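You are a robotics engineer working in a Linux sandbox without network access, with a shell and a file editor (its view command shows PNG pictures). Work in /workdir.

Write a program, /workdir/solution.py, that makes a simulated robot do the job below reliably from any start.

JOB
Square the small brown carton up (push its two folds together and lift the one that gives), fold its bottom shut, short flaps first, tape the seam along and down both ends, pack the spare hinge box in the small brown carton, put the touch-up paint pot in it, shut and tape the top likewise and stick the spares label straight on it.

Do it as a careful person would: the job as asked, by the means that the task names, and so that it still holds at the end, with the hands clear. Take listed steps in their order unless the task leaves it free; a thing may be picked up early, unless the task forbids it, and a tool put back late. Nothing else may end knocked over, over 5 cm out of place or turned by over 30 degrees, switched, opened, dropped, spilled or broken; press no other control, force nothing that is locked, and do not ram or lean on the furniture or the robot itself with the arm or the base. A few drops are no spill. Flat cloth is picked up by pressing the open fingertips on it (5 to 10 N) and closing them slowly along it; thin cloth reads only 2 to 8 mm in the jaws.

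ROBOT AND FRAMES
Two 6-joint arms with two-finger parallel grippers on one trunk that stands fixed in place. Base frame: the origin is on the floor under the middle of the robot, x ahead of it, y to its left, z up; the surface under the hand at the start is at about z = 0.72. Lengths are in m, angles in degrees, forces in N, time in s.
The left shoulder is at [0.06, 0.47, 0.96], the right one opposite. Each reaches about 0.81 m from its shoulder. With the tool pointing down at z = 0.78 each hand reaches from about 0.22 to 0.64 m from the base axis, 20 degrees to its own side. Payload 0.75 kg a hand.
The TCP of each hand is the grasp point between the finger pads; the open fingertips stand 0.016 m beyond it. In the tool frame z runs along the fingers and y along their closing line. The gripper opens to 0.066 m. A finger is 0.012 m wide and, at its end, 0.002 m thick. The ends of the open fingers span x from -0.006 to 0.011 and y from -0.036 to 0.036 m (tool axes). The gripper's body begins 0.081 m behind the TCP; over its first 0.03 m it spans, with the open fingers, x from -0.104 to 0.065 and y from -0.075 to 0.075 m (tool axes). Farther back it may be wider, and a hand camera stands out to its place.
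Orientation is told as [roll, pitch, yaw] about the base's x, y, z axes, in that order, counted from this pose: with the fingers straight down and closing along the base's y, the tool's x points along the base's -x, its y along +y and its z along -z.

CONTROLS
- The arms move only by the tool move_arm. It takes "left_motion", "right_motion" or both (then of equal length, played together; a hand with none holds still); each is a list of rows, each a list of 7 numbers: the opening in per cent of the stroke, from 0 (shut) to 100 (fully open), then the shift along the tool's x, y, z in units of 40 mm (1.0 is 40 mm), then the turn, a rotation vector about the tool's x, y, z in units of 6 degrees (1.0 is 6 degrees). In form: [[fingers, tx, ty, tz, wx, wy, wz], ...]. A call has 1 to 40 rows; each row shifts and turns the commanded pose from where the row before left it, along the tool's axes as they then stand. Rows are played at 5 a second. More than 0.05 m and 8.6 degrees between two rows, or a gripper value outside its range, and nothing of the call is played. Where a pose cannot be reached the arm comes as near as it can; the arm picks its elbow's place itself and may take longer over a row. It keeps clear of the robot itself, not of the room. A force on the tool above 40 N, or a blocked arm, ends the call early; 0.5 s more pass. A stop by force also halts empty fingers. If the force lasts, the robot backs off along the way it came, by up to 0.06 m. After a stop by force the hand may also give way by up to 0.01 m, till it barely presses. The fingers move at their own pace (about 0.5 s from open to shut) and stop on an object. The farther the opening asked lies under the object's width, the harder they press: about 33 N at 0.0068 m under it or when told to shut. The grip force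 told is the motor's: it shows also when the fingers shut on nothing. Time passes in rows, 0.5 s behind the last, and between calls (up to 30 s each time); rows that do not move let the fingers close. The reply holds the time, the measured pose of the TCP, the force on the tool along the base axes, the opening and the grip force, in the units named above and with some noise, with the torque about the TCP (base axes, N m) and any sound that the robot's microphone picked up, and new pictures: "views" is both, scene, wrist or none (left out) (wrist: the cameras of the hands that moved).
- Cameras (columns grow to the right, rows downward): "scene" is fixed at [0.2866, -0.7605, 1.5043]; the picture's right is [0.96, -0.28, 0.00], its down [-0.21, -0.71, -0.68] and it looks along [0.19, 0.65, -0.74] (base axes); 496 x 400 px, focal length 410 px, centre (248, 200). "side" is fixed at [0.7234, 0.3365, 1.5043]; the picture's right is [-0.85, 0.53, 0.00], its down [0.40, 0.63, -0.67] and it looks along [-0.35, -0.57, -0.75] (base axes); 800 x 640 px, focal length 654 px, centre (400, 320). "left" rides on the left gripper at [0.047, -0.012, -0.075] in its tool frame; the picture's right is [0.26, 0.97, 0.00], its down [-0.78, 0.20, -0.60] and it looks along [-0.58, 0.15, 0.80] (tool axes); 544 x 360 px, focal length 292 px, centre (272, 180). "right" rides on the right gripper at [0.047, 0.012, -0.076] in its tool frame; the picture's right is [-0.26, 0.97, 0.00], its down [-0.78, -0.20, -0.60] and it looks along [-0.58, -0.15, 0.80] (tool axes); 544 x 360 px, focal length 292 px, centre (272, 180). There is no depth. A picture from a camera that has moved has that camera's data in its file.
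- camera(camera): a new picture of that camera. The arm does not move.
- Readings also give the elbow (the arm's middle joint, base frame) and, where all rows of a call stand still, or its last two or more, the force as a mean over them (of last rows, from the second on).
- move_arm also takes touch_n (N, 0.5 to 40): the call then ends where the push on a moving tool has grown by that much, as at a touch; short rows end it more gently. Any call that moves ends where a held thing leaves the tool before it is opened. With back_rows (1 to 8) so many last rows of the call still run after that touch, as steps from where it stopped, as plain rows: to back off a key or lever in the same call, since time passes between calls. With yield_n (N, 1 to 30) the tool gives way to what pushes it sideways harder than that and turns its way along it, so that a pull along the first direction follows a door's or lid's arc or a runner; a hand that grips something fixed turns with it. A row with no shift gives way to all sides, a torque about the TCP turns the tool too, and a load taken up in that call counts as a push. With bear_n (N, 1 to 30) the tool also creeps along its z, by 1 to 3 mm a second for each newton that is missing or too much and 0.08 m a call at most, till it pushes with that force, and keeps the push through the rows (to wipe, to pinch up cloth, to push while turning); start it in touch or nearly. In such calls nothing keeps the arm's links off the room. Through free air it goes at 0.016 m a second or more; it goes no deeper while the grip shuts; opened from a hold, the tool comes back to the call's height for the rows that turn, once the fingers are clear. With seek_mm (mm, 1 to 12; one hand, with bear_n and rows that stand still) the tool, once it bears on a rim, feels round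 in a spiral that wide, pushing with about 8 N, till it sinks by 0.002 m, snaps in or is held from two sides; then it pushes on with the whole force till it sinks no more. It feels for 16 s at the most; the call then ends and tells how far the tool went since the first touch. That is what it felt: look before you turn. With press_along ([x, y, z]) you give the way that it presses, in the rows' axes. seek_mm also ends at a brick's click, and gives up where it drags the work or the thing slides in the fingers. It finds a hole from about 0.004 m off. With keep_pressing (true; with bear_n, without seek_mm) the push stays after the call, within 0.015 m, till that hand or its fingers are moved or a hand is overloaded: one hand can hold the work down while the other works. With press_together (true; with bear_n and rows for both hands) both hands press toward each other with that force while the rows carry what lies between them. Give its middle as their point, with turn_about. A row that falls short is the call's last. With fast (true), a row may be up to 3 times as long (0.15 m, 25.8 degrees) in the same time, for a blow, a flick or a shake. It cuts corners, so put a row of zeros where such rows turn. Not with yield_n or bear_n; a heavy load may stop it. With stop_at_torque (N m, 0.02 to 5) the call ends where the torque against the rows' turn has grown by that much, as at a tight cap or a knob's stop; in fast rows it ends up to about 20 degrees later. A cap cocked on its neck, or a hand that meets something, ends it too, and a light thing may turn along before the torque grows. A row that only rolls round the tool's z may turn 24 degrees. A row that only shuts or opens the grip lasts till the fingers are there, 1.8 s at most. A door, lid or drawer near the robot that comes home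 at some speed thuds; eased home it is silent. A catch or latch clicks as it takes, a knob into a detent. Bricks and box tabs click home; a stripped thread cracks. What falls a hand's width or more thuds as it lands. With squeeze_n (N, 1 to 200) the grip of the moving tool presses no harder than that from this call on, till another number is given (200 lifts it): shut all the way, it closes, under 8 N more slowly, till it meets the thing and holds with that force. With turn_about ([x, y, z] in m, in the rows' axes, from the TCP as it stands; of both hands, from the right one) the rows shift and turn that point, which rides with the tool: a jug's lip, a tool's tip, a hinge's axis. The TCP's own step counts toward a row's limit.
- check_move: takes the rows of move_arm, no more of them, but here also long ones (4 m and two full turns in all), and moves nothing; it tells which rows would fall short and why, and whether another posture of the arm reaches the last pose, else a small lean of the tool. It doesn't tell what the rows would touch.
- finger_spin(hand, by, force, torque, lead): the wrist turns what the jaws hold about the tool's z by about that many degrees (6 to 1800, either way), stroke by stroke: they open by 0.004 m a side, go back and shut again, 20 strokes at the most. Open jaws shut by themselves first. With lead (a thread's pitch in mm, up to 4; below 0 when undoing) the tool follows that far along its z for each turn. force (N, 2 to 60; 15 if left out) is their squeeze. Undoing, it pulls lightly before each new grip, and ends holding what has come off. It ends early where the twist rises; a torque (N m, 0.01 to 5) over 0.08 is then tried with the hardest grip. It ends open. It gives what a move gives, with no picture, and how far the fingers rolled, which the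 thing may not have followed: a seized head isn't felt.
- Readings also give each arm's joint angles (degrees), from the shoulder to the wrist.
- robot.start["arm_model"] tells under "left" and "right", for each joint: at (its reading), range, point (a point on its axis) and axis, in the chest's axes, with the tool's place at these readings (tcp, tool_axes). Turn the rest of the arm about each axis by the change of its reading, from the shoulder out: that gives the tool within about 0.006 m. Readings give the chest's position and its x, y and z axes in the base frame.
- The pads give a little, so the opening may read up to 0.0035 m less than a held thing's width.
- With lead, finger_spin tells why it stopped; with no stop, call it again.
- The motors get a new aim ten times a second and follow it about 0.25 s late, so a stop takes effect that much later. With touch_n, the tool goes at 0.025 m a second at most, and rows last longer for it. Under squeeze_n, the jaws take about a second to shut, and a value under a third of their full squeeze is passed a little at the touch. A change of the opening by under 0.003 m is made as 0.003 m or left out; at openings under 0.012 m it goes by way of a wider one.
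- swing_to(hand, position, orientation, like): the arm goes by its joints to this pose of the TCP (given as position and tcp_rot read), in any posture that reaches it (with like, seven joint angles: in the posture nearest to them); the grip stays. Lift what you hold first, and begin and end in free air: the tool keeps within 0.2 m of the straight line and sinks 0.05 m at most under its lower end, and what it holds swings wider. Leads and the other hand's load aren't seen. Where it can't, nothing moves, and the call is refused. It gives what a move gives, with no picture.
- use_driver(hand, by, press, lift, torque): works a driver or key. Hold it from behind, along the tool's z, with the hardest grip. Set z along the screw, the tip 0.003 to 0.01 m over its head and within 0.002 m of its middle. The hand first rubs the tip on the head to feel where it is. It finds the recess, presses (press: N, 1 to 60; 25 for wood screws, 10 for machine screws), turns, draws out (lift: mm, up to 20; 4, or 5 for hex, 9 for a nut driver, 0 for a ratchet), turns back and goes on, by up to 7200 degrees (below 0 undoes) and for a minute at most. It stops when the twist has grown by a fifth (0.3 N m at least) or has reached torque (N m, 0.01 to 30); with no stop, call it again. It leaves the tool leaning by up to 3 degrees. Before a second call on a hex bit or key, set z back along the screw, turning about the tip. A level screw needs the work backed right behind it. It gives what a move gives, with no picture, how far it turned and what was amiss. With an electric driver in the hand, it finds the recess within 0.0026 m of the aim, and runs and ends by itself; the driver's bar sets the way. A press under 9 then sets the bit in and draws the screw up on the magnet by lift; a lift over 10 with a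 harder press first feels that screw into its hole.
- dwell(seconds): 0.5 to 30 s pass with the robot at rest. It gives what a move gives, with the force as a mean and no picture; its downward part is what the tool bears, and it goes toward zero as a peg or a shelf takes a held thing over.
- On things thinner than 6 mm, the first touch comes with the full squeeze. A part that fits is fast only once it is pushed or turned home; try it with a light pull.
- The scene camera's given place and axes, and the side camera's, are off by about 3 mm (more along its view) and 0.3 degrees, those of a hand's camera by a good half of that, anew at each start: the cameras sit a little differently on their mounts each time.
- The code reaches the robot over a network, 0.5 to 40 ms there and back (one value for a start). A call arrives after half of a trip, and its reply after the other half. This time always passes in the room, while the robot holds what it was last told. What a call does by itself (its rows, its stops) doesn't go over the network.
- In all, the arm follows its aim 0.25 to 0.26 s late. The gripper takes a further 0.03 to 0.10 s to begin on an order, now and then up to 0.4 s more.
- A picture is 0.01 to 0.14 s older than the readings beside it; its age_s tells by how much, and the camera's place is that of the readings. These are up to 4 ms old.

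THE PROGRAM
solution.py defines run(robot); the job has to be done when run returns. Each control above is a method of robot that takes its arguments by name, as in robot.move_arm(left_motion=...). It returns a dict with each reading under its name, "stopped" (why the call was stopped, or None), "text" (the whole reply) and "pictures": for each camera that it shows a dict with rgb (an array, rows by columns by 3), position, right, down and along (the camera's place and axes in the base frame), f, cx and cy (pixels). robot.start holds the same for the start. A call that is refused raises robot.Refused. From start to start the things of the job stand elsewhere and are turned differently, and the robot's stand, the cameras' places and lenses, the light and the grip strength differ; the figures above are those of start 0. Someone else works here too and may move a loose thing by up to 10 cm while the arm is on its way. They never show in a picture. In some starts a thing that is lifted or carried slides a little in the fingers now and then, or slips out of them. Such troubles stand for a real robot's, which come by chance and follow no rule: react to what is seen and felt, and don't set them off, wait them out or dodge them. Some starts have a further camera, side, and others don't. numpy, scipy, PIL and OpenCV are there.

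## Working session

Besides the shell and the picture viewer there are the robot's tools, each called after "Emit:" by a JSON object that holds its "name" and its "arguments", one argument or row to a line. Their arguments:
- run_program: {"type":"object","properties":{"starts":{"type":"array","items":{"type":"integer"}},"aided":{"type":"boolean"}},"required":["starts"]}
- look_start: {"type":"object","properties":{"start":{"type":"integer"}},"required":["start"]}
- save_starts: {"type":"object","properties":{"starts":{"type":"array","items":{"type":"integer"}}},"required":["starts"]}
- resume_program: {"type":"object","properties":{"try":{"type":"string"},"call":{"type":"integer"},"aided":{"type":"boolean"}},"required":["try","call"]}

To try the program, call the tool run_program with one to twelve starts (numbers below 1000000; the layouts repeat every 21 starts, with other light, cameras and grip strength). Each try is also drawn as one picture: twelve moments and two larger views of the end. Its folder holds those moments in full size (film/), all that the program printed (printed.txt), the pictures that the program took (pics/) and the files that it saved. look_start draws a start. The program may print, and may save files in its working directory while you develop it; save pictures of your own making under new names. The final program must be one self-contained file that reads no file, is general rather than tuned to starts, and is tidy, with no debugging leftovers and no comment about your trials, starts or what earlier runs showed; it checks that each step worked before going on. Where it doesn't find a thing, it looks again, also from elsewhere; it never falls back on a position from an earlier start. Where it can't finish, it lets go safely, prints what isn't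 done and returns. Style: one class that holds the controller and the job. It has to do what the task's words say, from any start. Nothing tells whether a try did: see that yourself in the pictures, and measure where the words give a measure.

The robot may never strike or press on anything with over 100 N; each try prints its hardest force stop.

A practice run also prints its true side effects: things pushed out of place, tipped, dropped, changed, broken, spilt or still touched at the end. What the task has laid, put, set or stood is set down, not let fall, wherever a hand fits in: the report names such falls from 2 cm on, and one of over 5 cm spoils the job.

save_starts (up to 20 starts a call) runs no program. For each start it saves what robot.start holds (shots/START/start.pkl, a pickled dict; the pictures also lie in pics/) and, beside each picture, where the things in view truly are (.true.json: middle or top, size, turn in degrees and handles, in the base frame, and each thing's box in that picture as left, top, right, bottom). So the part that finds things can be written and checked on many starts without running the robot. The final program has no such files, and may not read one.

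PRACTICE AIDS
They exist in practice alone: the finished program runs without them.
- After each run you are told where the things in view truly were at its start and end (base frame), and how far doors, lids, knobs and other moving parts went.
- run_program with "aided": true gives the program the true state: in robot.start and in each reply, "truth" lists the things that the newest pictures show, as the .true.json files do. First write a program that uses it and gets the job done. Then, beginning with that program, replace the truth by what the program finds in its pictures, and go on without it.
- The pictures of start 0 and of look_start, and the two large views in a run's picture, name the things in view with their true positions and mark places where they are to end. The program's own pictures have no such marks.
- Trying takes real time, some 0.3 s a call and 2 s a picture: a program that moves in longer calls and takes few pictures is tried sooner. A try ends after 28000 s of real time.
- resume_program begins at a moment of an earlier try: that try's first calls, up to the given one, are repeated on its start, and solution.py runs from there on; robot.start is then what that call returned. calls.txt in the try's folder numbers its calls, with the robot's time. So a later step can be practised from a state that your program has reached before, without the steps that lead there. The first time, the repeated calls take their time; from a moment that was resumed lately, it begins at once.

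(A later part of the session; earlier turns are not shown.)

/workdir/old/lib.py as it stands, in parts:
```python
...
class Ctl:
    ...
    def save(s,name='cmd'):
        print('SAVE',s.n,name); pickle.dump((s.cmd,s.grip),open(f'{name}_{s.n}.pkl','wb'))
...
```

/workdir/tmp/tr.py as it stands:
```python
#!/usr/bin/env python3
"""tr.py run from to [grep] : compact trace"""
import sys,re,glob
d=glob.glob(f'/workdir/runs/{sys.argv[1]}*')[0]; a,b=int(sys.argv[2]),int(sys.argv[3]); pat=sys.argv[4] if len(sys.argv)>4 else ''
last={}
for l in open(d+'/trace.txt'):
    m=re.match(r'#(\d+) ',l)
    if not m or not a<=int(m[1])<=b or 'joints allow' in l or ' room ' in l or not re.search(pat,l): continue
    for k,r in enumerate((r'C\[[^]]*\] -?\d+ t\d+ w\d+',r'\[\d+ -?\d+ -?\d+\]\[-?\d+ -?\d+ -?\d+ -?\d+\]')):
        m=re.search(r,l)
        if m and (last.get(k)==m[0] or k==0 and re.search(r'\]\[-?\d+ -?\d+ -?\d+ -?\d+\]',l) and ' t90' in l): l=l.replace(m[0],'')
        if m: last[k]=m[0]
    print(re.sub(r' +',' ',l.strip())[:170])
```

```bash
cd /workdir && tmp/tr.py 093_start1010 305 375; echo; tmp/tr.py 093_start1009 315 352
```

```text
#306 find:1285 R[0 -1 -1][-13 2 -2] [346 -86 -4][0 0 1 0]
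#307 thing pack:2112 find:1286 box 3 39 8 11 err[3 0 1] t0
#308 grasp:2069 R[1 1 0][7 0 -4]
#310 grasp:2069 R[0 -1 0][6 1 -4]
#311 still box 0.37 [3 0 1]
#312 grasp:2072 R[0 2 -2][-6 -1 2]
#313 grasp:2075 R[2 0 -1][2 1 -3]
#314 grasp:2075 R[0 -1 1][6 2 -6]
#315 grasp:2075 R[0 -2 1][2 1 -2]
#316 grasp:2076 R[0 -1 1][2 1 0]
#317 STOP grasp:2082 stopped in row 6 (right hand): the held thing left the tool; the commanded pose is now the
#317 grasp:2082 R[-2 -3 -11][-1 0 -1] at[158 -338 -84] inhand[71 0 80] t0
#317 RECOVER ['pack:2114', 'put_in:2136', 'grasp:2082', 'move:1006', 'play:2366', 'play:987', 'take_stop:824']
#318 stay:1016 L[1 0 1][3 -4 -1]
#319 back_off:2247 L[1 0 1][3 -4 -1]
#320 stay:1016 R[0 1 0][0 1 -4]
#321 recover:2260 L[-2 -1 5][-6 8 -3]
#323 recover:2260 R[3 -2 7][1 0 -5]
#325 recover:2260 R[1 0 2][0 0 -5]
#328 see recover:2260 [348 -87 -5] 86 off [0 0 0] q [29 29] 0:0/34 1:-1/23 2:2/31 3:1/36 err [2 0 -1] 88 [0 0 1 0]
#329 find:1285 R[1 1 0][-7 0 0]
#332 find:1285 R[0 1 -1][-14 3 -1]
#333 thing pack:2112 find:1286 box 3 38 11 12 err[3 -1 0] t0
#334 grasp:2069 R[1 -1 -1][8 0 -4]
#336 grasp:2069 R[1 0 0][7 1 -5]
#337 still box 0.38 [3 -1 0]
#338 grasp:2072 R[0 0 -2][-6 0 2]
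#339 grasp:2075 R[0 -1 -2][-3 -1 -4]
#340 grasp:2075 R[4 0 3][5 1 -6]
#341 grasp:2075 R[0 -1 1][4 0 -5]
#342 grasp:2076 R[-2 1 0][2 0 0]
#343 STOP grasp:2082 stopped in row 6 (right hand): the held thing left the tool; the commanded pose is now the
#343 grasp:2082 R[-2 2 1][-1 0 0] at[162 -337 -84] inhand[82 0 86] t0
#343 RECOVER ['pack:2114', 'put_in:2136', 'grasp:2082', 'move:1006', 'play:2366', 'play:987', 'take_stop:824']
#344 stay:1016 L[0 -1 4][2 -3 0]
#345 back_off:2247 L[0 -1 4][2 -3 0]
#346 stay:1016 R[0 0 0][-2 1 -6]
#347 recover:2260 L[0 -1 7][4 -6 2]
#349 recover:2260 R[5 0 7][-1 -1 -4]
#351 recover:2260 R[1 -2 1][0 0 -4]
#354 see recover:2260 [348 -87 -4] 87 off [0 0 0] q [29 29] 0:0/36 1:-1/24 2:2/30 3:1/35 err [2 0 -1] 88 [0 0 1 0]
#355 find:1285 R[0 2 0][-10 -1 -2]
#358 find:1285 R[1 -1 1][-13 3 -3]
#359 thing pack:2112 find:1286 box 3 38 12 14 err[1 -1 0] t0
#360 grasp:2069 R[-2 -1 1][7 1 -4]
#362 grasp:2069 R[-1 2 2][5 1 -6]
#363 still box 0.36 [1 -1 0]
#364 grasp:2072 R[-2 0 0][-6 -2 3]
#365 grasp:2075 R[0 2 -1][-6 0 3]
#366 grasp:2075 R[1 0 -1][1 0 -1]
#367 grasp:2076 R[1 -1 -1][1 2 0]
#368 grasp:2082 R[2 -1 1][7 1 -6] at[167 -341 17] inhand[11 -2 14] t12
#369 put_in:2137 R[-1 1 -3][1 0 -8] at[216 -297 83] inhand[10 -2 14] t26
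#371 put_in:2137 R[-1 0 -1][-6 -9 -4] at[1 2 129] inhand[10 -1 22] t16
#372 put_in:2139 R[0 1 10][1 1 19] [346 -88 -4][0 0 1 0] at[1 -39 -80] inhand[12 -2 27] t0
#373 put_in:2145 R[-1 0 0][1 2 3]
#374 put_in:2146 R[-2 1 -3][0 1 -5]
#375 shows_inside:1277 R[-2 1 -2][7 12 0]

#315 grasp:2069 R[-2 1 4][6 2 -6] [347 -88 -4][0 0 1 0]
#317 grasp:2069 R[0 1 4][2 1 1]
#318 still box 0.28 [3 1 2]
#319 grasp:2072 R[-1 -1 -1][-4 -1 2]
#320 grasp:2075 R[-1 0 -2][-2 0 -5]
#321 grasp:2075 R[4 1 4][5 0 -6]
#322 grasp:2075 R[-5 1 -1][0 1 3]
#323 grasp:2076 R[-4 1 -1][-1 -1 3]
#324 grasp:2082 R[-4 1 0][6 2 -7] at[80 -313 14] inhand[9 -1 18] t10
#325 STOP put_in:2137 stopped in row 3 (right hand): the held thing left the tool; the commanded pose is now the
#325 put_in:2137 R[-30 -14 -51][1 0 3] at[98 -296 -84] inhand[141 -15 86] t0
#325 RECOVER ['pack:2114', 'put_in:2137', 'travel:1112', 'take_route:1094', 'play:2366', 'play:987', 'take_stop:824']
#326 stay:1016 L[0 0 1][3 -2 -2]
#327 back_off:2247 L[0 1 3][4 -5 1]
#328 stay:1016 R[0 0 1][-1 0 -3]
#329 recover:2260 L[-1 0 4][1 -2 -2]
#331 recover:2260 R[4 -1 8][0 -1 -6]
#333 recover:2260 R[1 -2 3][0 1 -4]
#336 see recover:2260 [346 -87 -4] 86 off [0 0 0] q [24 24] 0:0/36 1:0/25 2:2/27 3:1/24 err [0 1 0] 88 [0 0 1 0]
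#337 find:1285 R[-1 0 -2][0 -1 4]
#340 find:1285 R[-2 1 0][-5 1 -1]
#341 thing pack:2112 find:1286 box 3 36 11 13 err[1 1 1] t0
#342 grasp:2069 R[1 1 1][4 2 -4]
#344 grasp:2069 R[1 1 1][2 1 0]
#345 still box 0.28 [1 1 1]
#346 grasp:2072 R[0 0 -1][-5 -1 3]
#347 grasp:2076 R[1 1 -1][-3 -1 3]
#348 grasp:2082 R[0 0 -2][6 2 -8] at[101 -297 16] inhand[10 -2 13] t12
#349 put_in:2137 R[1 -2 0][1 1 -6] at[168 -255 124] inhand[9 -1 13] t32
#351 put_in:2137 R[-1 1 -2][-7 -10 -4] at[-3 1 136] inhand[7 -2 15] t22
#352 put_in:2138 R[0 0 -1][-1 -2 -3] at[-2 1 137] inhand[8 -2 15] t22
```

```bash
cd /workdir; grep -n "SIZES\b.*=" -A3 src/d_shapes.py | head; for d in runs/08[4-9]_* runs/09[0-3]_*; do [ -f $d/trace.txt ] && echo $d $(grep -E "grasp:|put_in:" $d/trace.txt | grep -o "inhand\[[^]]*\]" | sed 's/inhand//' | tr '\n' ' '); done | cut -c1-230
```

```text
106:SIZES = {'box': (0.085, 0.052, 0.042), 'box on its side': (0.085, 0.042, 0.052),
107-         'box on its end': (0.042, 0.052, 0.085),
108-         'pot': (0.05, 0.051, 0.056), 'pot on its side': (0.056, 0.05, 0.052)}
109-# The things as blocks (middle, size) in the axes of their places.
runs/084_start1 [6 -1 13] [5 -2 13] [3 -2 17] [2 -2 17] [11 1 19] [8 2 20] [9 2 21] [8 2 20] [9 2 20]
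runs/084_start11 [13 -2 10] [10 -3 9] [8 -2 14] [8 -3 14] [8 -2 14] [18 3 16] [13 2 19] [13 3 19] [13 3 19] [13 3 19]
runs/084_start15 [10 -2 12] [6 -3 13] [6 -3 14] [6 -4 14] [16 1 17] [13 0 17] [11 3 19] [12 2 19] [12 3 19]
runs/084_start16 [7 2 19] [12 3 17] [12 3 18] [12 3 16] [5 -2 23] [8 -1 26] [10 -3 21] [10 -3 21] [10 -3 21] [10 -3 21] [11 -3 20]
runs/084_start17 [7 1 18] [8 -1 15] [8 -1 15] [7 0 15] [8 0 15] [7 -2 16] [18 -1 23] [16 0 21] [16 0 21] [16 2 21]
runs/084_start7 [13 0 13] [12 -1 15] [12 -1 14] [11 -1 15] [12 -1 14] [11 1 14] [6 0 21] [8 1 21] [8 1 20] [9 0 21] [9 1 20] [9 0 21]
runs/085_start105 [14 0 13] [13 -1 12] [10 -3 15] [10 -5 15] [14 2 18] [11 3 18] [11 3 17] [10 5 17]
runs/085_start128 [12 -1 16] [12 -1 16] [11 1 15] [11 1 16] [11 1 15] [12 1 15] [12 0 15] [10 -1 20] [11 -1 15] [11 0 15] [12 -1 16] [11 0 15] [11 0 16]
runs/085_start150 [13 0 13] [11 -2 14] [12 -3 14] [12 -3 14] [7 2 19] [7 2 18] [6 2 18] [7 2 18] [7 2 18] [6 2 18]
runs/085_start18 [8 -2 18] [8 -3 19] [6 1 19] [6 2 20] [6 0 20] [12 -1 19] [11 -1 19] [10 -2 19] [12 0 18]
runs/085_start19 [17 0 15] [17 0 16] [16 1 14] [16 0 14] [16 0 15] [13 -1 17] [13 -1 15] [13 -1 16] [13 -2 15] [12 -1 16]
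runs/085_start20 [13 -1 14] [12 0 15] [14 2 14] [13 1 14] [13 0 14] [12 -1 18] [11 -1 18] [10 -1 18]
runs/086_start19
runs/087_start19
runs/088_start211 [12 1 16] [12 0 16] [13 0 16] [12 0 17] [13 1 18] [11 0 19] [11 0 19] [11 0 19] [11 0 20]
runs/088_start233 [13 0 16] [14 0 17] [12 -1 15] [12 -1 15] [11 -1 16] [11 -1 15] [12 -2 16] [9 0 18] [10 1 17] [10 2 16] [10 1 17] [10 1 17] [9 2 16]
runs/088_start276 [10 0 19] [9 -3 23] [9 -3 23] [9 -3 23] [9 -3 23] [10 -2 23] [11 2 18] [10 3 17] [9 3 18] [9 3 18]
runs/088_start319 [7 -3 15] [8 1 14] [8 1 15] [16 0 19] [14 -2 22] [13 -2 21] [13 -1 21] [14 -1 22] [14 -2 22]
runs/088_start341 [9 -3 18] [9 -3 18] [9 -3 18] [9 -3 19] [10 2 17] [7 3 17] [8 3 17]
runs/088_start363 [10 1 15] [10 0 14] [10 0 14] [9 -1 13] [10 1 20] [10 1 19] [10 0 18] [10 1 19]
runs/088_start406 [10 1 12] [10 1 14] [10 1 14] [10 1 14] [11 1 14] [9 2 15] [13 -1 25] [14 0 25] [14 -1 25] [15 -1 25] [15 -1 26] [15 -2 25]
runs/088_start428 [9 -6 13] [0 -5 16] [0 -5 15] [0 -5 16] [14 2 14] [9 4 16] [9 5 16] [8 5 16] [8 5 15] [8 4 16]
runs/089_start233 [10 0 17] [11 0 17] [9 -1 17] [8 -1 17] [8 -2 17] [9 1 20] [10 2 18] [10 1 18] [10 2 18] [9 3 18]
runs/089_start450 [8 2 15] [9 2 15] [10 -2 15] [10 -2 14] [12 2 19] [12 2 19] [12 2 20] [11 2 19] [11 1 19] [11 2 20]
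runs/089_start472 [14 2 14] [15 1 17] [15 1 17] [15 1 16] [14 2 16] [6 1 22] [7 -1 24] [8 -1 23] [7 0 23] [7 -1 23] [8 -1 23]
runs/089_start494 [11 -4 11] [9 -3 10] [9 1 14] [9 1 14] [9 0 15] [16 0 19] [13 0 22] [13 -1 22]
runs/089_start516 [3 0 20] [5 -1 19] [5 -1 19] [6 -1 20] [20 0 18] [18 1 20] [18 1 20] [18 1 20] [18 1 20] [17 1 20]
runs/089_start538 [9 -3 18] [3 0 19] [4 1 19] [4 0 19] [4 0 20] [3 0 20] [14 -1 16] [12 -1 17] [11 -1 17] [11 -1 17] [11 0 17]
runs/089_start560 [12 3 15] [11 1 15] [10 -1 16] [11 -2 16] [10 -1 16] [11 -2 16] [12 3 17] [9 2 19] [8 2 19]
runs/089_start582 [11 -3 15] [7 -1 16] [7 -2 16] [16 0 19] [13 -2 19] [13 1 20] [12 1 20] [12 2 20] [12 1 20] [13 1 19]
runs/090_start582
runs/091_start16 [4 2 17] [8 4 20] [9 3 16] [10 3 15] [10 4 15] [11 3 16] [10 4 16] [10 4 15] [6 -2 21] [8 -2 25] [12 -4 19] [12 -4 20] [12 -4 19]
runs/091_start604 [7 5 16] [10 6 19] [21 4 17] [21 3 16] [22 3 16] [20 3 15] [8 0 24] [12 -2 24] [11 -3 23] [12 -3 23] [12 -3 23] [12 -3 23] [12 -3 23]
runs/091_start626 [4 0 17] [5 -2 14] [5 -2 14] [5 -4 15] [15 1 17] [13 1 16] [13 1 15] [13 1 15] [13 3 16]
runs/091_start648 [9 -2 16] [8 -2 16] [8 1 15] [7 2 16] [7 1 15] [13 -1 19] [11 -2 18] [11 -2 18] [11 -2 19] [11 -2 18] [11 -2 19]
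runs/091_start670 [10 0 17] [10 1 17] [13 0 19] [13 1 19] [12 0 21] [8 -2 20] [12 -1 23] [12 1 23]
runs/091_start692 [70 -2 72] [9 -1 14] [8 -1 15] [8 1 14] [8 0 14] [8 -1 15] [10 -1 17] [9 -1 17] [9 -1 16] [9 -1 16] [9 -1 16] [9 0 17]
runs/093_start1008 [8 0 14] [7 0 15] [8 -1 14] [7 -1 15] [8 -1 14] [7 -1 14] [7 -2 14] [10 1 21] [9 1 20] [9 1 20] [9 1 21] [8 3 21]
runs/093_start1009 [9 -1 18] [141 -15 86] [10 -2 13] [9 -1 13] [7 -2 15] [8 -2 15] [7 -3 15] [6 1 18] [4 1 20] [4 2 20] [4 2 19] [5 1 20]
runs/093_start1010 [71 0 80] [82 0 86] [11 -2 14] [10 -2 14] [10 -1 22] [12 -2 27] [11 0 20] [11 1 19] [11 1 19] [11 1 19] [11 1 19] [11 2 20]
```

```bash
cd /workdir && ls runs/092_start1009/pics | head -8; ls runs/092_start1009/pics | wc -l; cat runs/092_start1009/printed.txt; python3 - <<'E'
import difflib
def L(d): return [l.split() for l in open(f'runs/{d}/calls.txt')]
a,b=L('092_start1009'),L('093_start1009')
f=lambda x:[l[3][0] if l[3]!='swing_to' else 'S' for l in x]
def comp(x):
    out=[];t=0
    for l in x:
        out.append((int(l[0]),float(l[1]),l[3],float(l[1])-t)); t=float(l[1])
    return out
for x in (a,b):
    s=''
    for n,t,c,dt in comp(x):
        s+= {'camera':'c','swing_to':'S','dwell':'D'}.get(c, 'm' if dt<3 else 'M')
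        if n%50==0: s+=f' [{n}:{t:.0f}] '
    print(s,'\n')
E
grep STEP runs/093_start1009/trace.txt
```

```text
000_left.json
000_left.png
000_right.json
000_right.png
000_scene.json
000_scene.png
000_side.json
000_side.png
264
Mishap: stopped in row 7 (right hand): the force on the tool passed its limit at 41 N (the readings are from after the stop); the commanded pose is now the measured one.
The carton is packed, taped and labelled.
MccmccMccmcccMccMccMccMccMSmSmmmmmMcccMMmmmmmmmmmm [50:100] mmmmmMmmmMMcccMmmmmmmMcccMMmmmmmmmmmmmmmmmMmmmmmmM [100:194] McccMMmmmmmmMmmmmmmMmmDmmmMMcccMMmmmmMMcccMMmmmmmm [150:302] mmmMmmmmmMMcccMmmmMmmMMcccMmmmMmmmmMmmmDmmmSmScccM [200:409] mmmmmmmmmmmmMccmcMmmmmmmmmmccmcMccmcMcmmmmmMcMmcmm [250:491] mmmmmmMmmmmmmmmmmmmMmmmmmmmMmMmMmmmmMcccmMccMMmmmm [300:592] mmcccMSMMSMmmmmmmmmmmmmmmmmmMSMMSMcccMccmcMSmcmmmm [350:684] mmmSmSMcccMccmcMcmmmMmmmMmMMccmcmMcccMccmcMcmmmMMm [400:770] MMccmcmMcccMMmmMmmMMcccMmmmMmmmmmMmMDmmmSmScccMmmm [450:867] mmmmmmMccmcMmmmmmmmmmccmcMccmcMcmmmMcMmcmmmmmmmmmm [500:948] mmmmmmmmmmmmmmmMmmmmmmMmMmMmmmmMcccmMccMccMcMmmmmm [550:1047] mmmMmccMccmcMmmmMmmmmmmMmmmmmmmmmmmmmmmmmmmmMmcccm [600:1126] mmmmm 

MccmccMccmcccMccMccMccMccMSmSmmmmmMcccMMmmmmmmmmmm [50:101] mmmmmMmmmmmmMMcccMMmmmmmmMmmmmmmMmmDmmmMMcccMMmmmm [100:206] MMcccMMmmmmmmmmmMmmmmmMMcccMmmmmmMmmMMcccMmmmMmmmm [150:316] MmmmDmmmSmScccMmmmmmmmmmmMccmcMmmmmmmmmmccmcMccmcM [200:400] cmmmmcMccccMmccccmmmmmmmmmmmmmmmmmmmmMmmmmmmMmMmMm [250:484] mmmMcccmMccMMSmmmmmMmSMcccMSMMSMmmmmmmmmmmmmmmmmmm [300:593] MSMMSMcccMccmcMSmcmmmmmmmmmmmSmSMcccMccmcMSmcmmmmS [350:672] MmMmMMccmcmMcccMccmcMcmmmmmmMmmMmMMccmcmMcccMMmmmm [400:762] MmmMMcccMmmmMmmmmmMmmDmmmSmScccMmmmmmmmmmMccmcMmmm [450:853] mmmmmmccmcMccmcMcmmmmmcMccccMmccccmmmmmmmmmmmmmmmm [500:925] mmmmmmmMmmmmmmMmMmMmmmmMcccmMccMccMcMmmmmmmmmMmccM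 [550:1025] ccmcMmmmMmmmmmmMmmmmmmmmmmmmmmmmmmmmMmcccmmmmmm 

#25 STEP square_up t=28
#94 STEP stand_up t=190
#127 STEP shut_and_tape t=264
#261 STEP turn_over t=508
#309 STEP pack box t=611
#365 STEP pack pot t=703
#394 STEP shut_and_tape t=749
#531 STEP stick_label t=990
#591 STEP tidy_gun t=1087
```

```bash
cd /workdir && sed -n 48,70p runs/092_start1009/calls.txt | tr '\n' ';'; echo; ls runs/092_start1009/pics/*.png | sed -n 20,34p | tr '\n' ' '; echo; tmp/tr.py 093_start1009 39 64
```

```text
48 97.2 s move_arm;49 98.6 s move_arm;50 100.3 s move_arm;51 101.7 s move_arm;52 103.4 s move_arm;53 104.8 s move_arm;54 106.5 s move_arm;55 107.9 s move_arm;56 111.1 s move_arm;57 113.0 s move_arm;58 114.2 s move_arm;59 115.7 s move_arm;60 120.1 s move_arm;61 124.1 s move_arm;62 124.1 s camera;63 124.2 s camera;64 124.2 s camera;65 130.1 s move_arm;66 132.3 s move_arm;67 133.4 s move_arm;68 134.8 s move_arm;69 136.5 s move_arm;70 138.1 s move_arm;
runs/092_start1009/pics/028_left.png runs/092_start1009/pics/029_right.png runs/092_start1009/pics/044_left.png runs/092_start1009/pics/045_right.png runs/092_start1009/pics/046_scene.png runs/092_start1009/pics/077_left.png runs/092_start1009/pics/078_right.png runs/092_start1009/pics/079_scene.png runs/092_start1009/pics/090_left.png runs/092_start1009/pics/091_right.png runs/092_start1009/pics/092_scene.png runs/092_start1009/pics/124_left.png runs/092_start1009/pics/125_right.png runs/092_start1009/pics/126_scene.png runs/092_start1009/pics/155_left.png 
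#39 plant:1430 C[353 -61 722] -95 t0 w2 R[0 0 -2][1 0 4]
#40 plant:1430 L[0 1 -1][2 -2 3]
#41 plant:1432 L[1 0 -1][-2 4 5] R[-3 -1 -2][-2 -1 4]
#42 plant:1433 L[1 -1 -2][1 -1 -1] R[3 -1 -1][-2 0 -2]
#43 plant:1433 L[-2 2 0][6 -4 -6] R[1 -1 2][5 0 -6]
#44 plant:1433 L[0 -2 3][-3 2 3] R[0 1 2][2 0 3]
#45 plant:1434 L[-1 -1 1][-4 4 5] R[-2 0 1][-11 -8 25]
#46 stay:1016 L[-1 0 -1][1 0 7]
#47 crack:1456 R[0 1 0][5 0 -7]
#48 crack:1457 C[355 -54 722] -95 t0 w2 R[3 1 2][-6 -6 5]
#49 crack:1456 R[-3 3 0][1 0 2]
#50 crack:1457 R[-1 1 -1][-3 -5 5]
#51 crack:1456 R[-4 3 0][1 1 -4]
#52 crack:1457 C[356 -53 722] -95 t0 w2 R[1 1 2][-4 -7 2]
#53 crack:1456 C[355 -54 722] -95 t0 w2 R[-1 3 0][1 0 2]
#54 crack:1457 C[356 -53 722] -94 t0 w2 R[-1 1 0][-4 -5 3]
#55 crack:1463 C[357 -52 722] -94 t0 w2 L[1 3 0][0 10 7] R[1 3 0][-5 -10 4]
#55 span 386
#56 crack:1465 C[357 -52 722] -94 t0 w28 R[2 4 5][0 -8 -4]
#56 span 378
#57 crack:1469 C[358 -51 722] -94 t0 w50 L[2 3 -1][-4 8 10] R[4 -2 3][0 -6 -1]
#58 crack:1470 C[359 -52 722] -94 t0 w79 R[3 1 5][-4 -7 5]
#59 crack:1471 C[358 -52 722] -94 t0 w34 R[1 -2 1][2 -4 6]
#60 crack:1472 C[357 -52 722] -95 t0 w18 L[3 3 -1][-1 2 6] R[-3 1 -2][1 1 3]
#61 crack:1474 R[1 0 0][0 1 -5]
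#62 crack:1475 L[-4 0 -4][5 -4 -6]
#63 square_up:1526 L[1 1 1][1 0 -5]
#64 square_up:1526 R[1 -3 3][0 0 -5]
```

```bash
cd /workdir && python3 - <<'E'
from PIL import Image
d='runs/092_start1009/pics/'
ims=[Image.open(d+f) for f in ('044_left.png','045_right.png','077_left.png','078_right.png','090_left.png','091_right.png')]
W=Image.new('RGB',(1088,1080))
for k,i in enumerate(ims): W.paste(i,(544*(k%2),360*(k//2)))
W.save('tmp/m.png')
E
```

```text
(no output)
```

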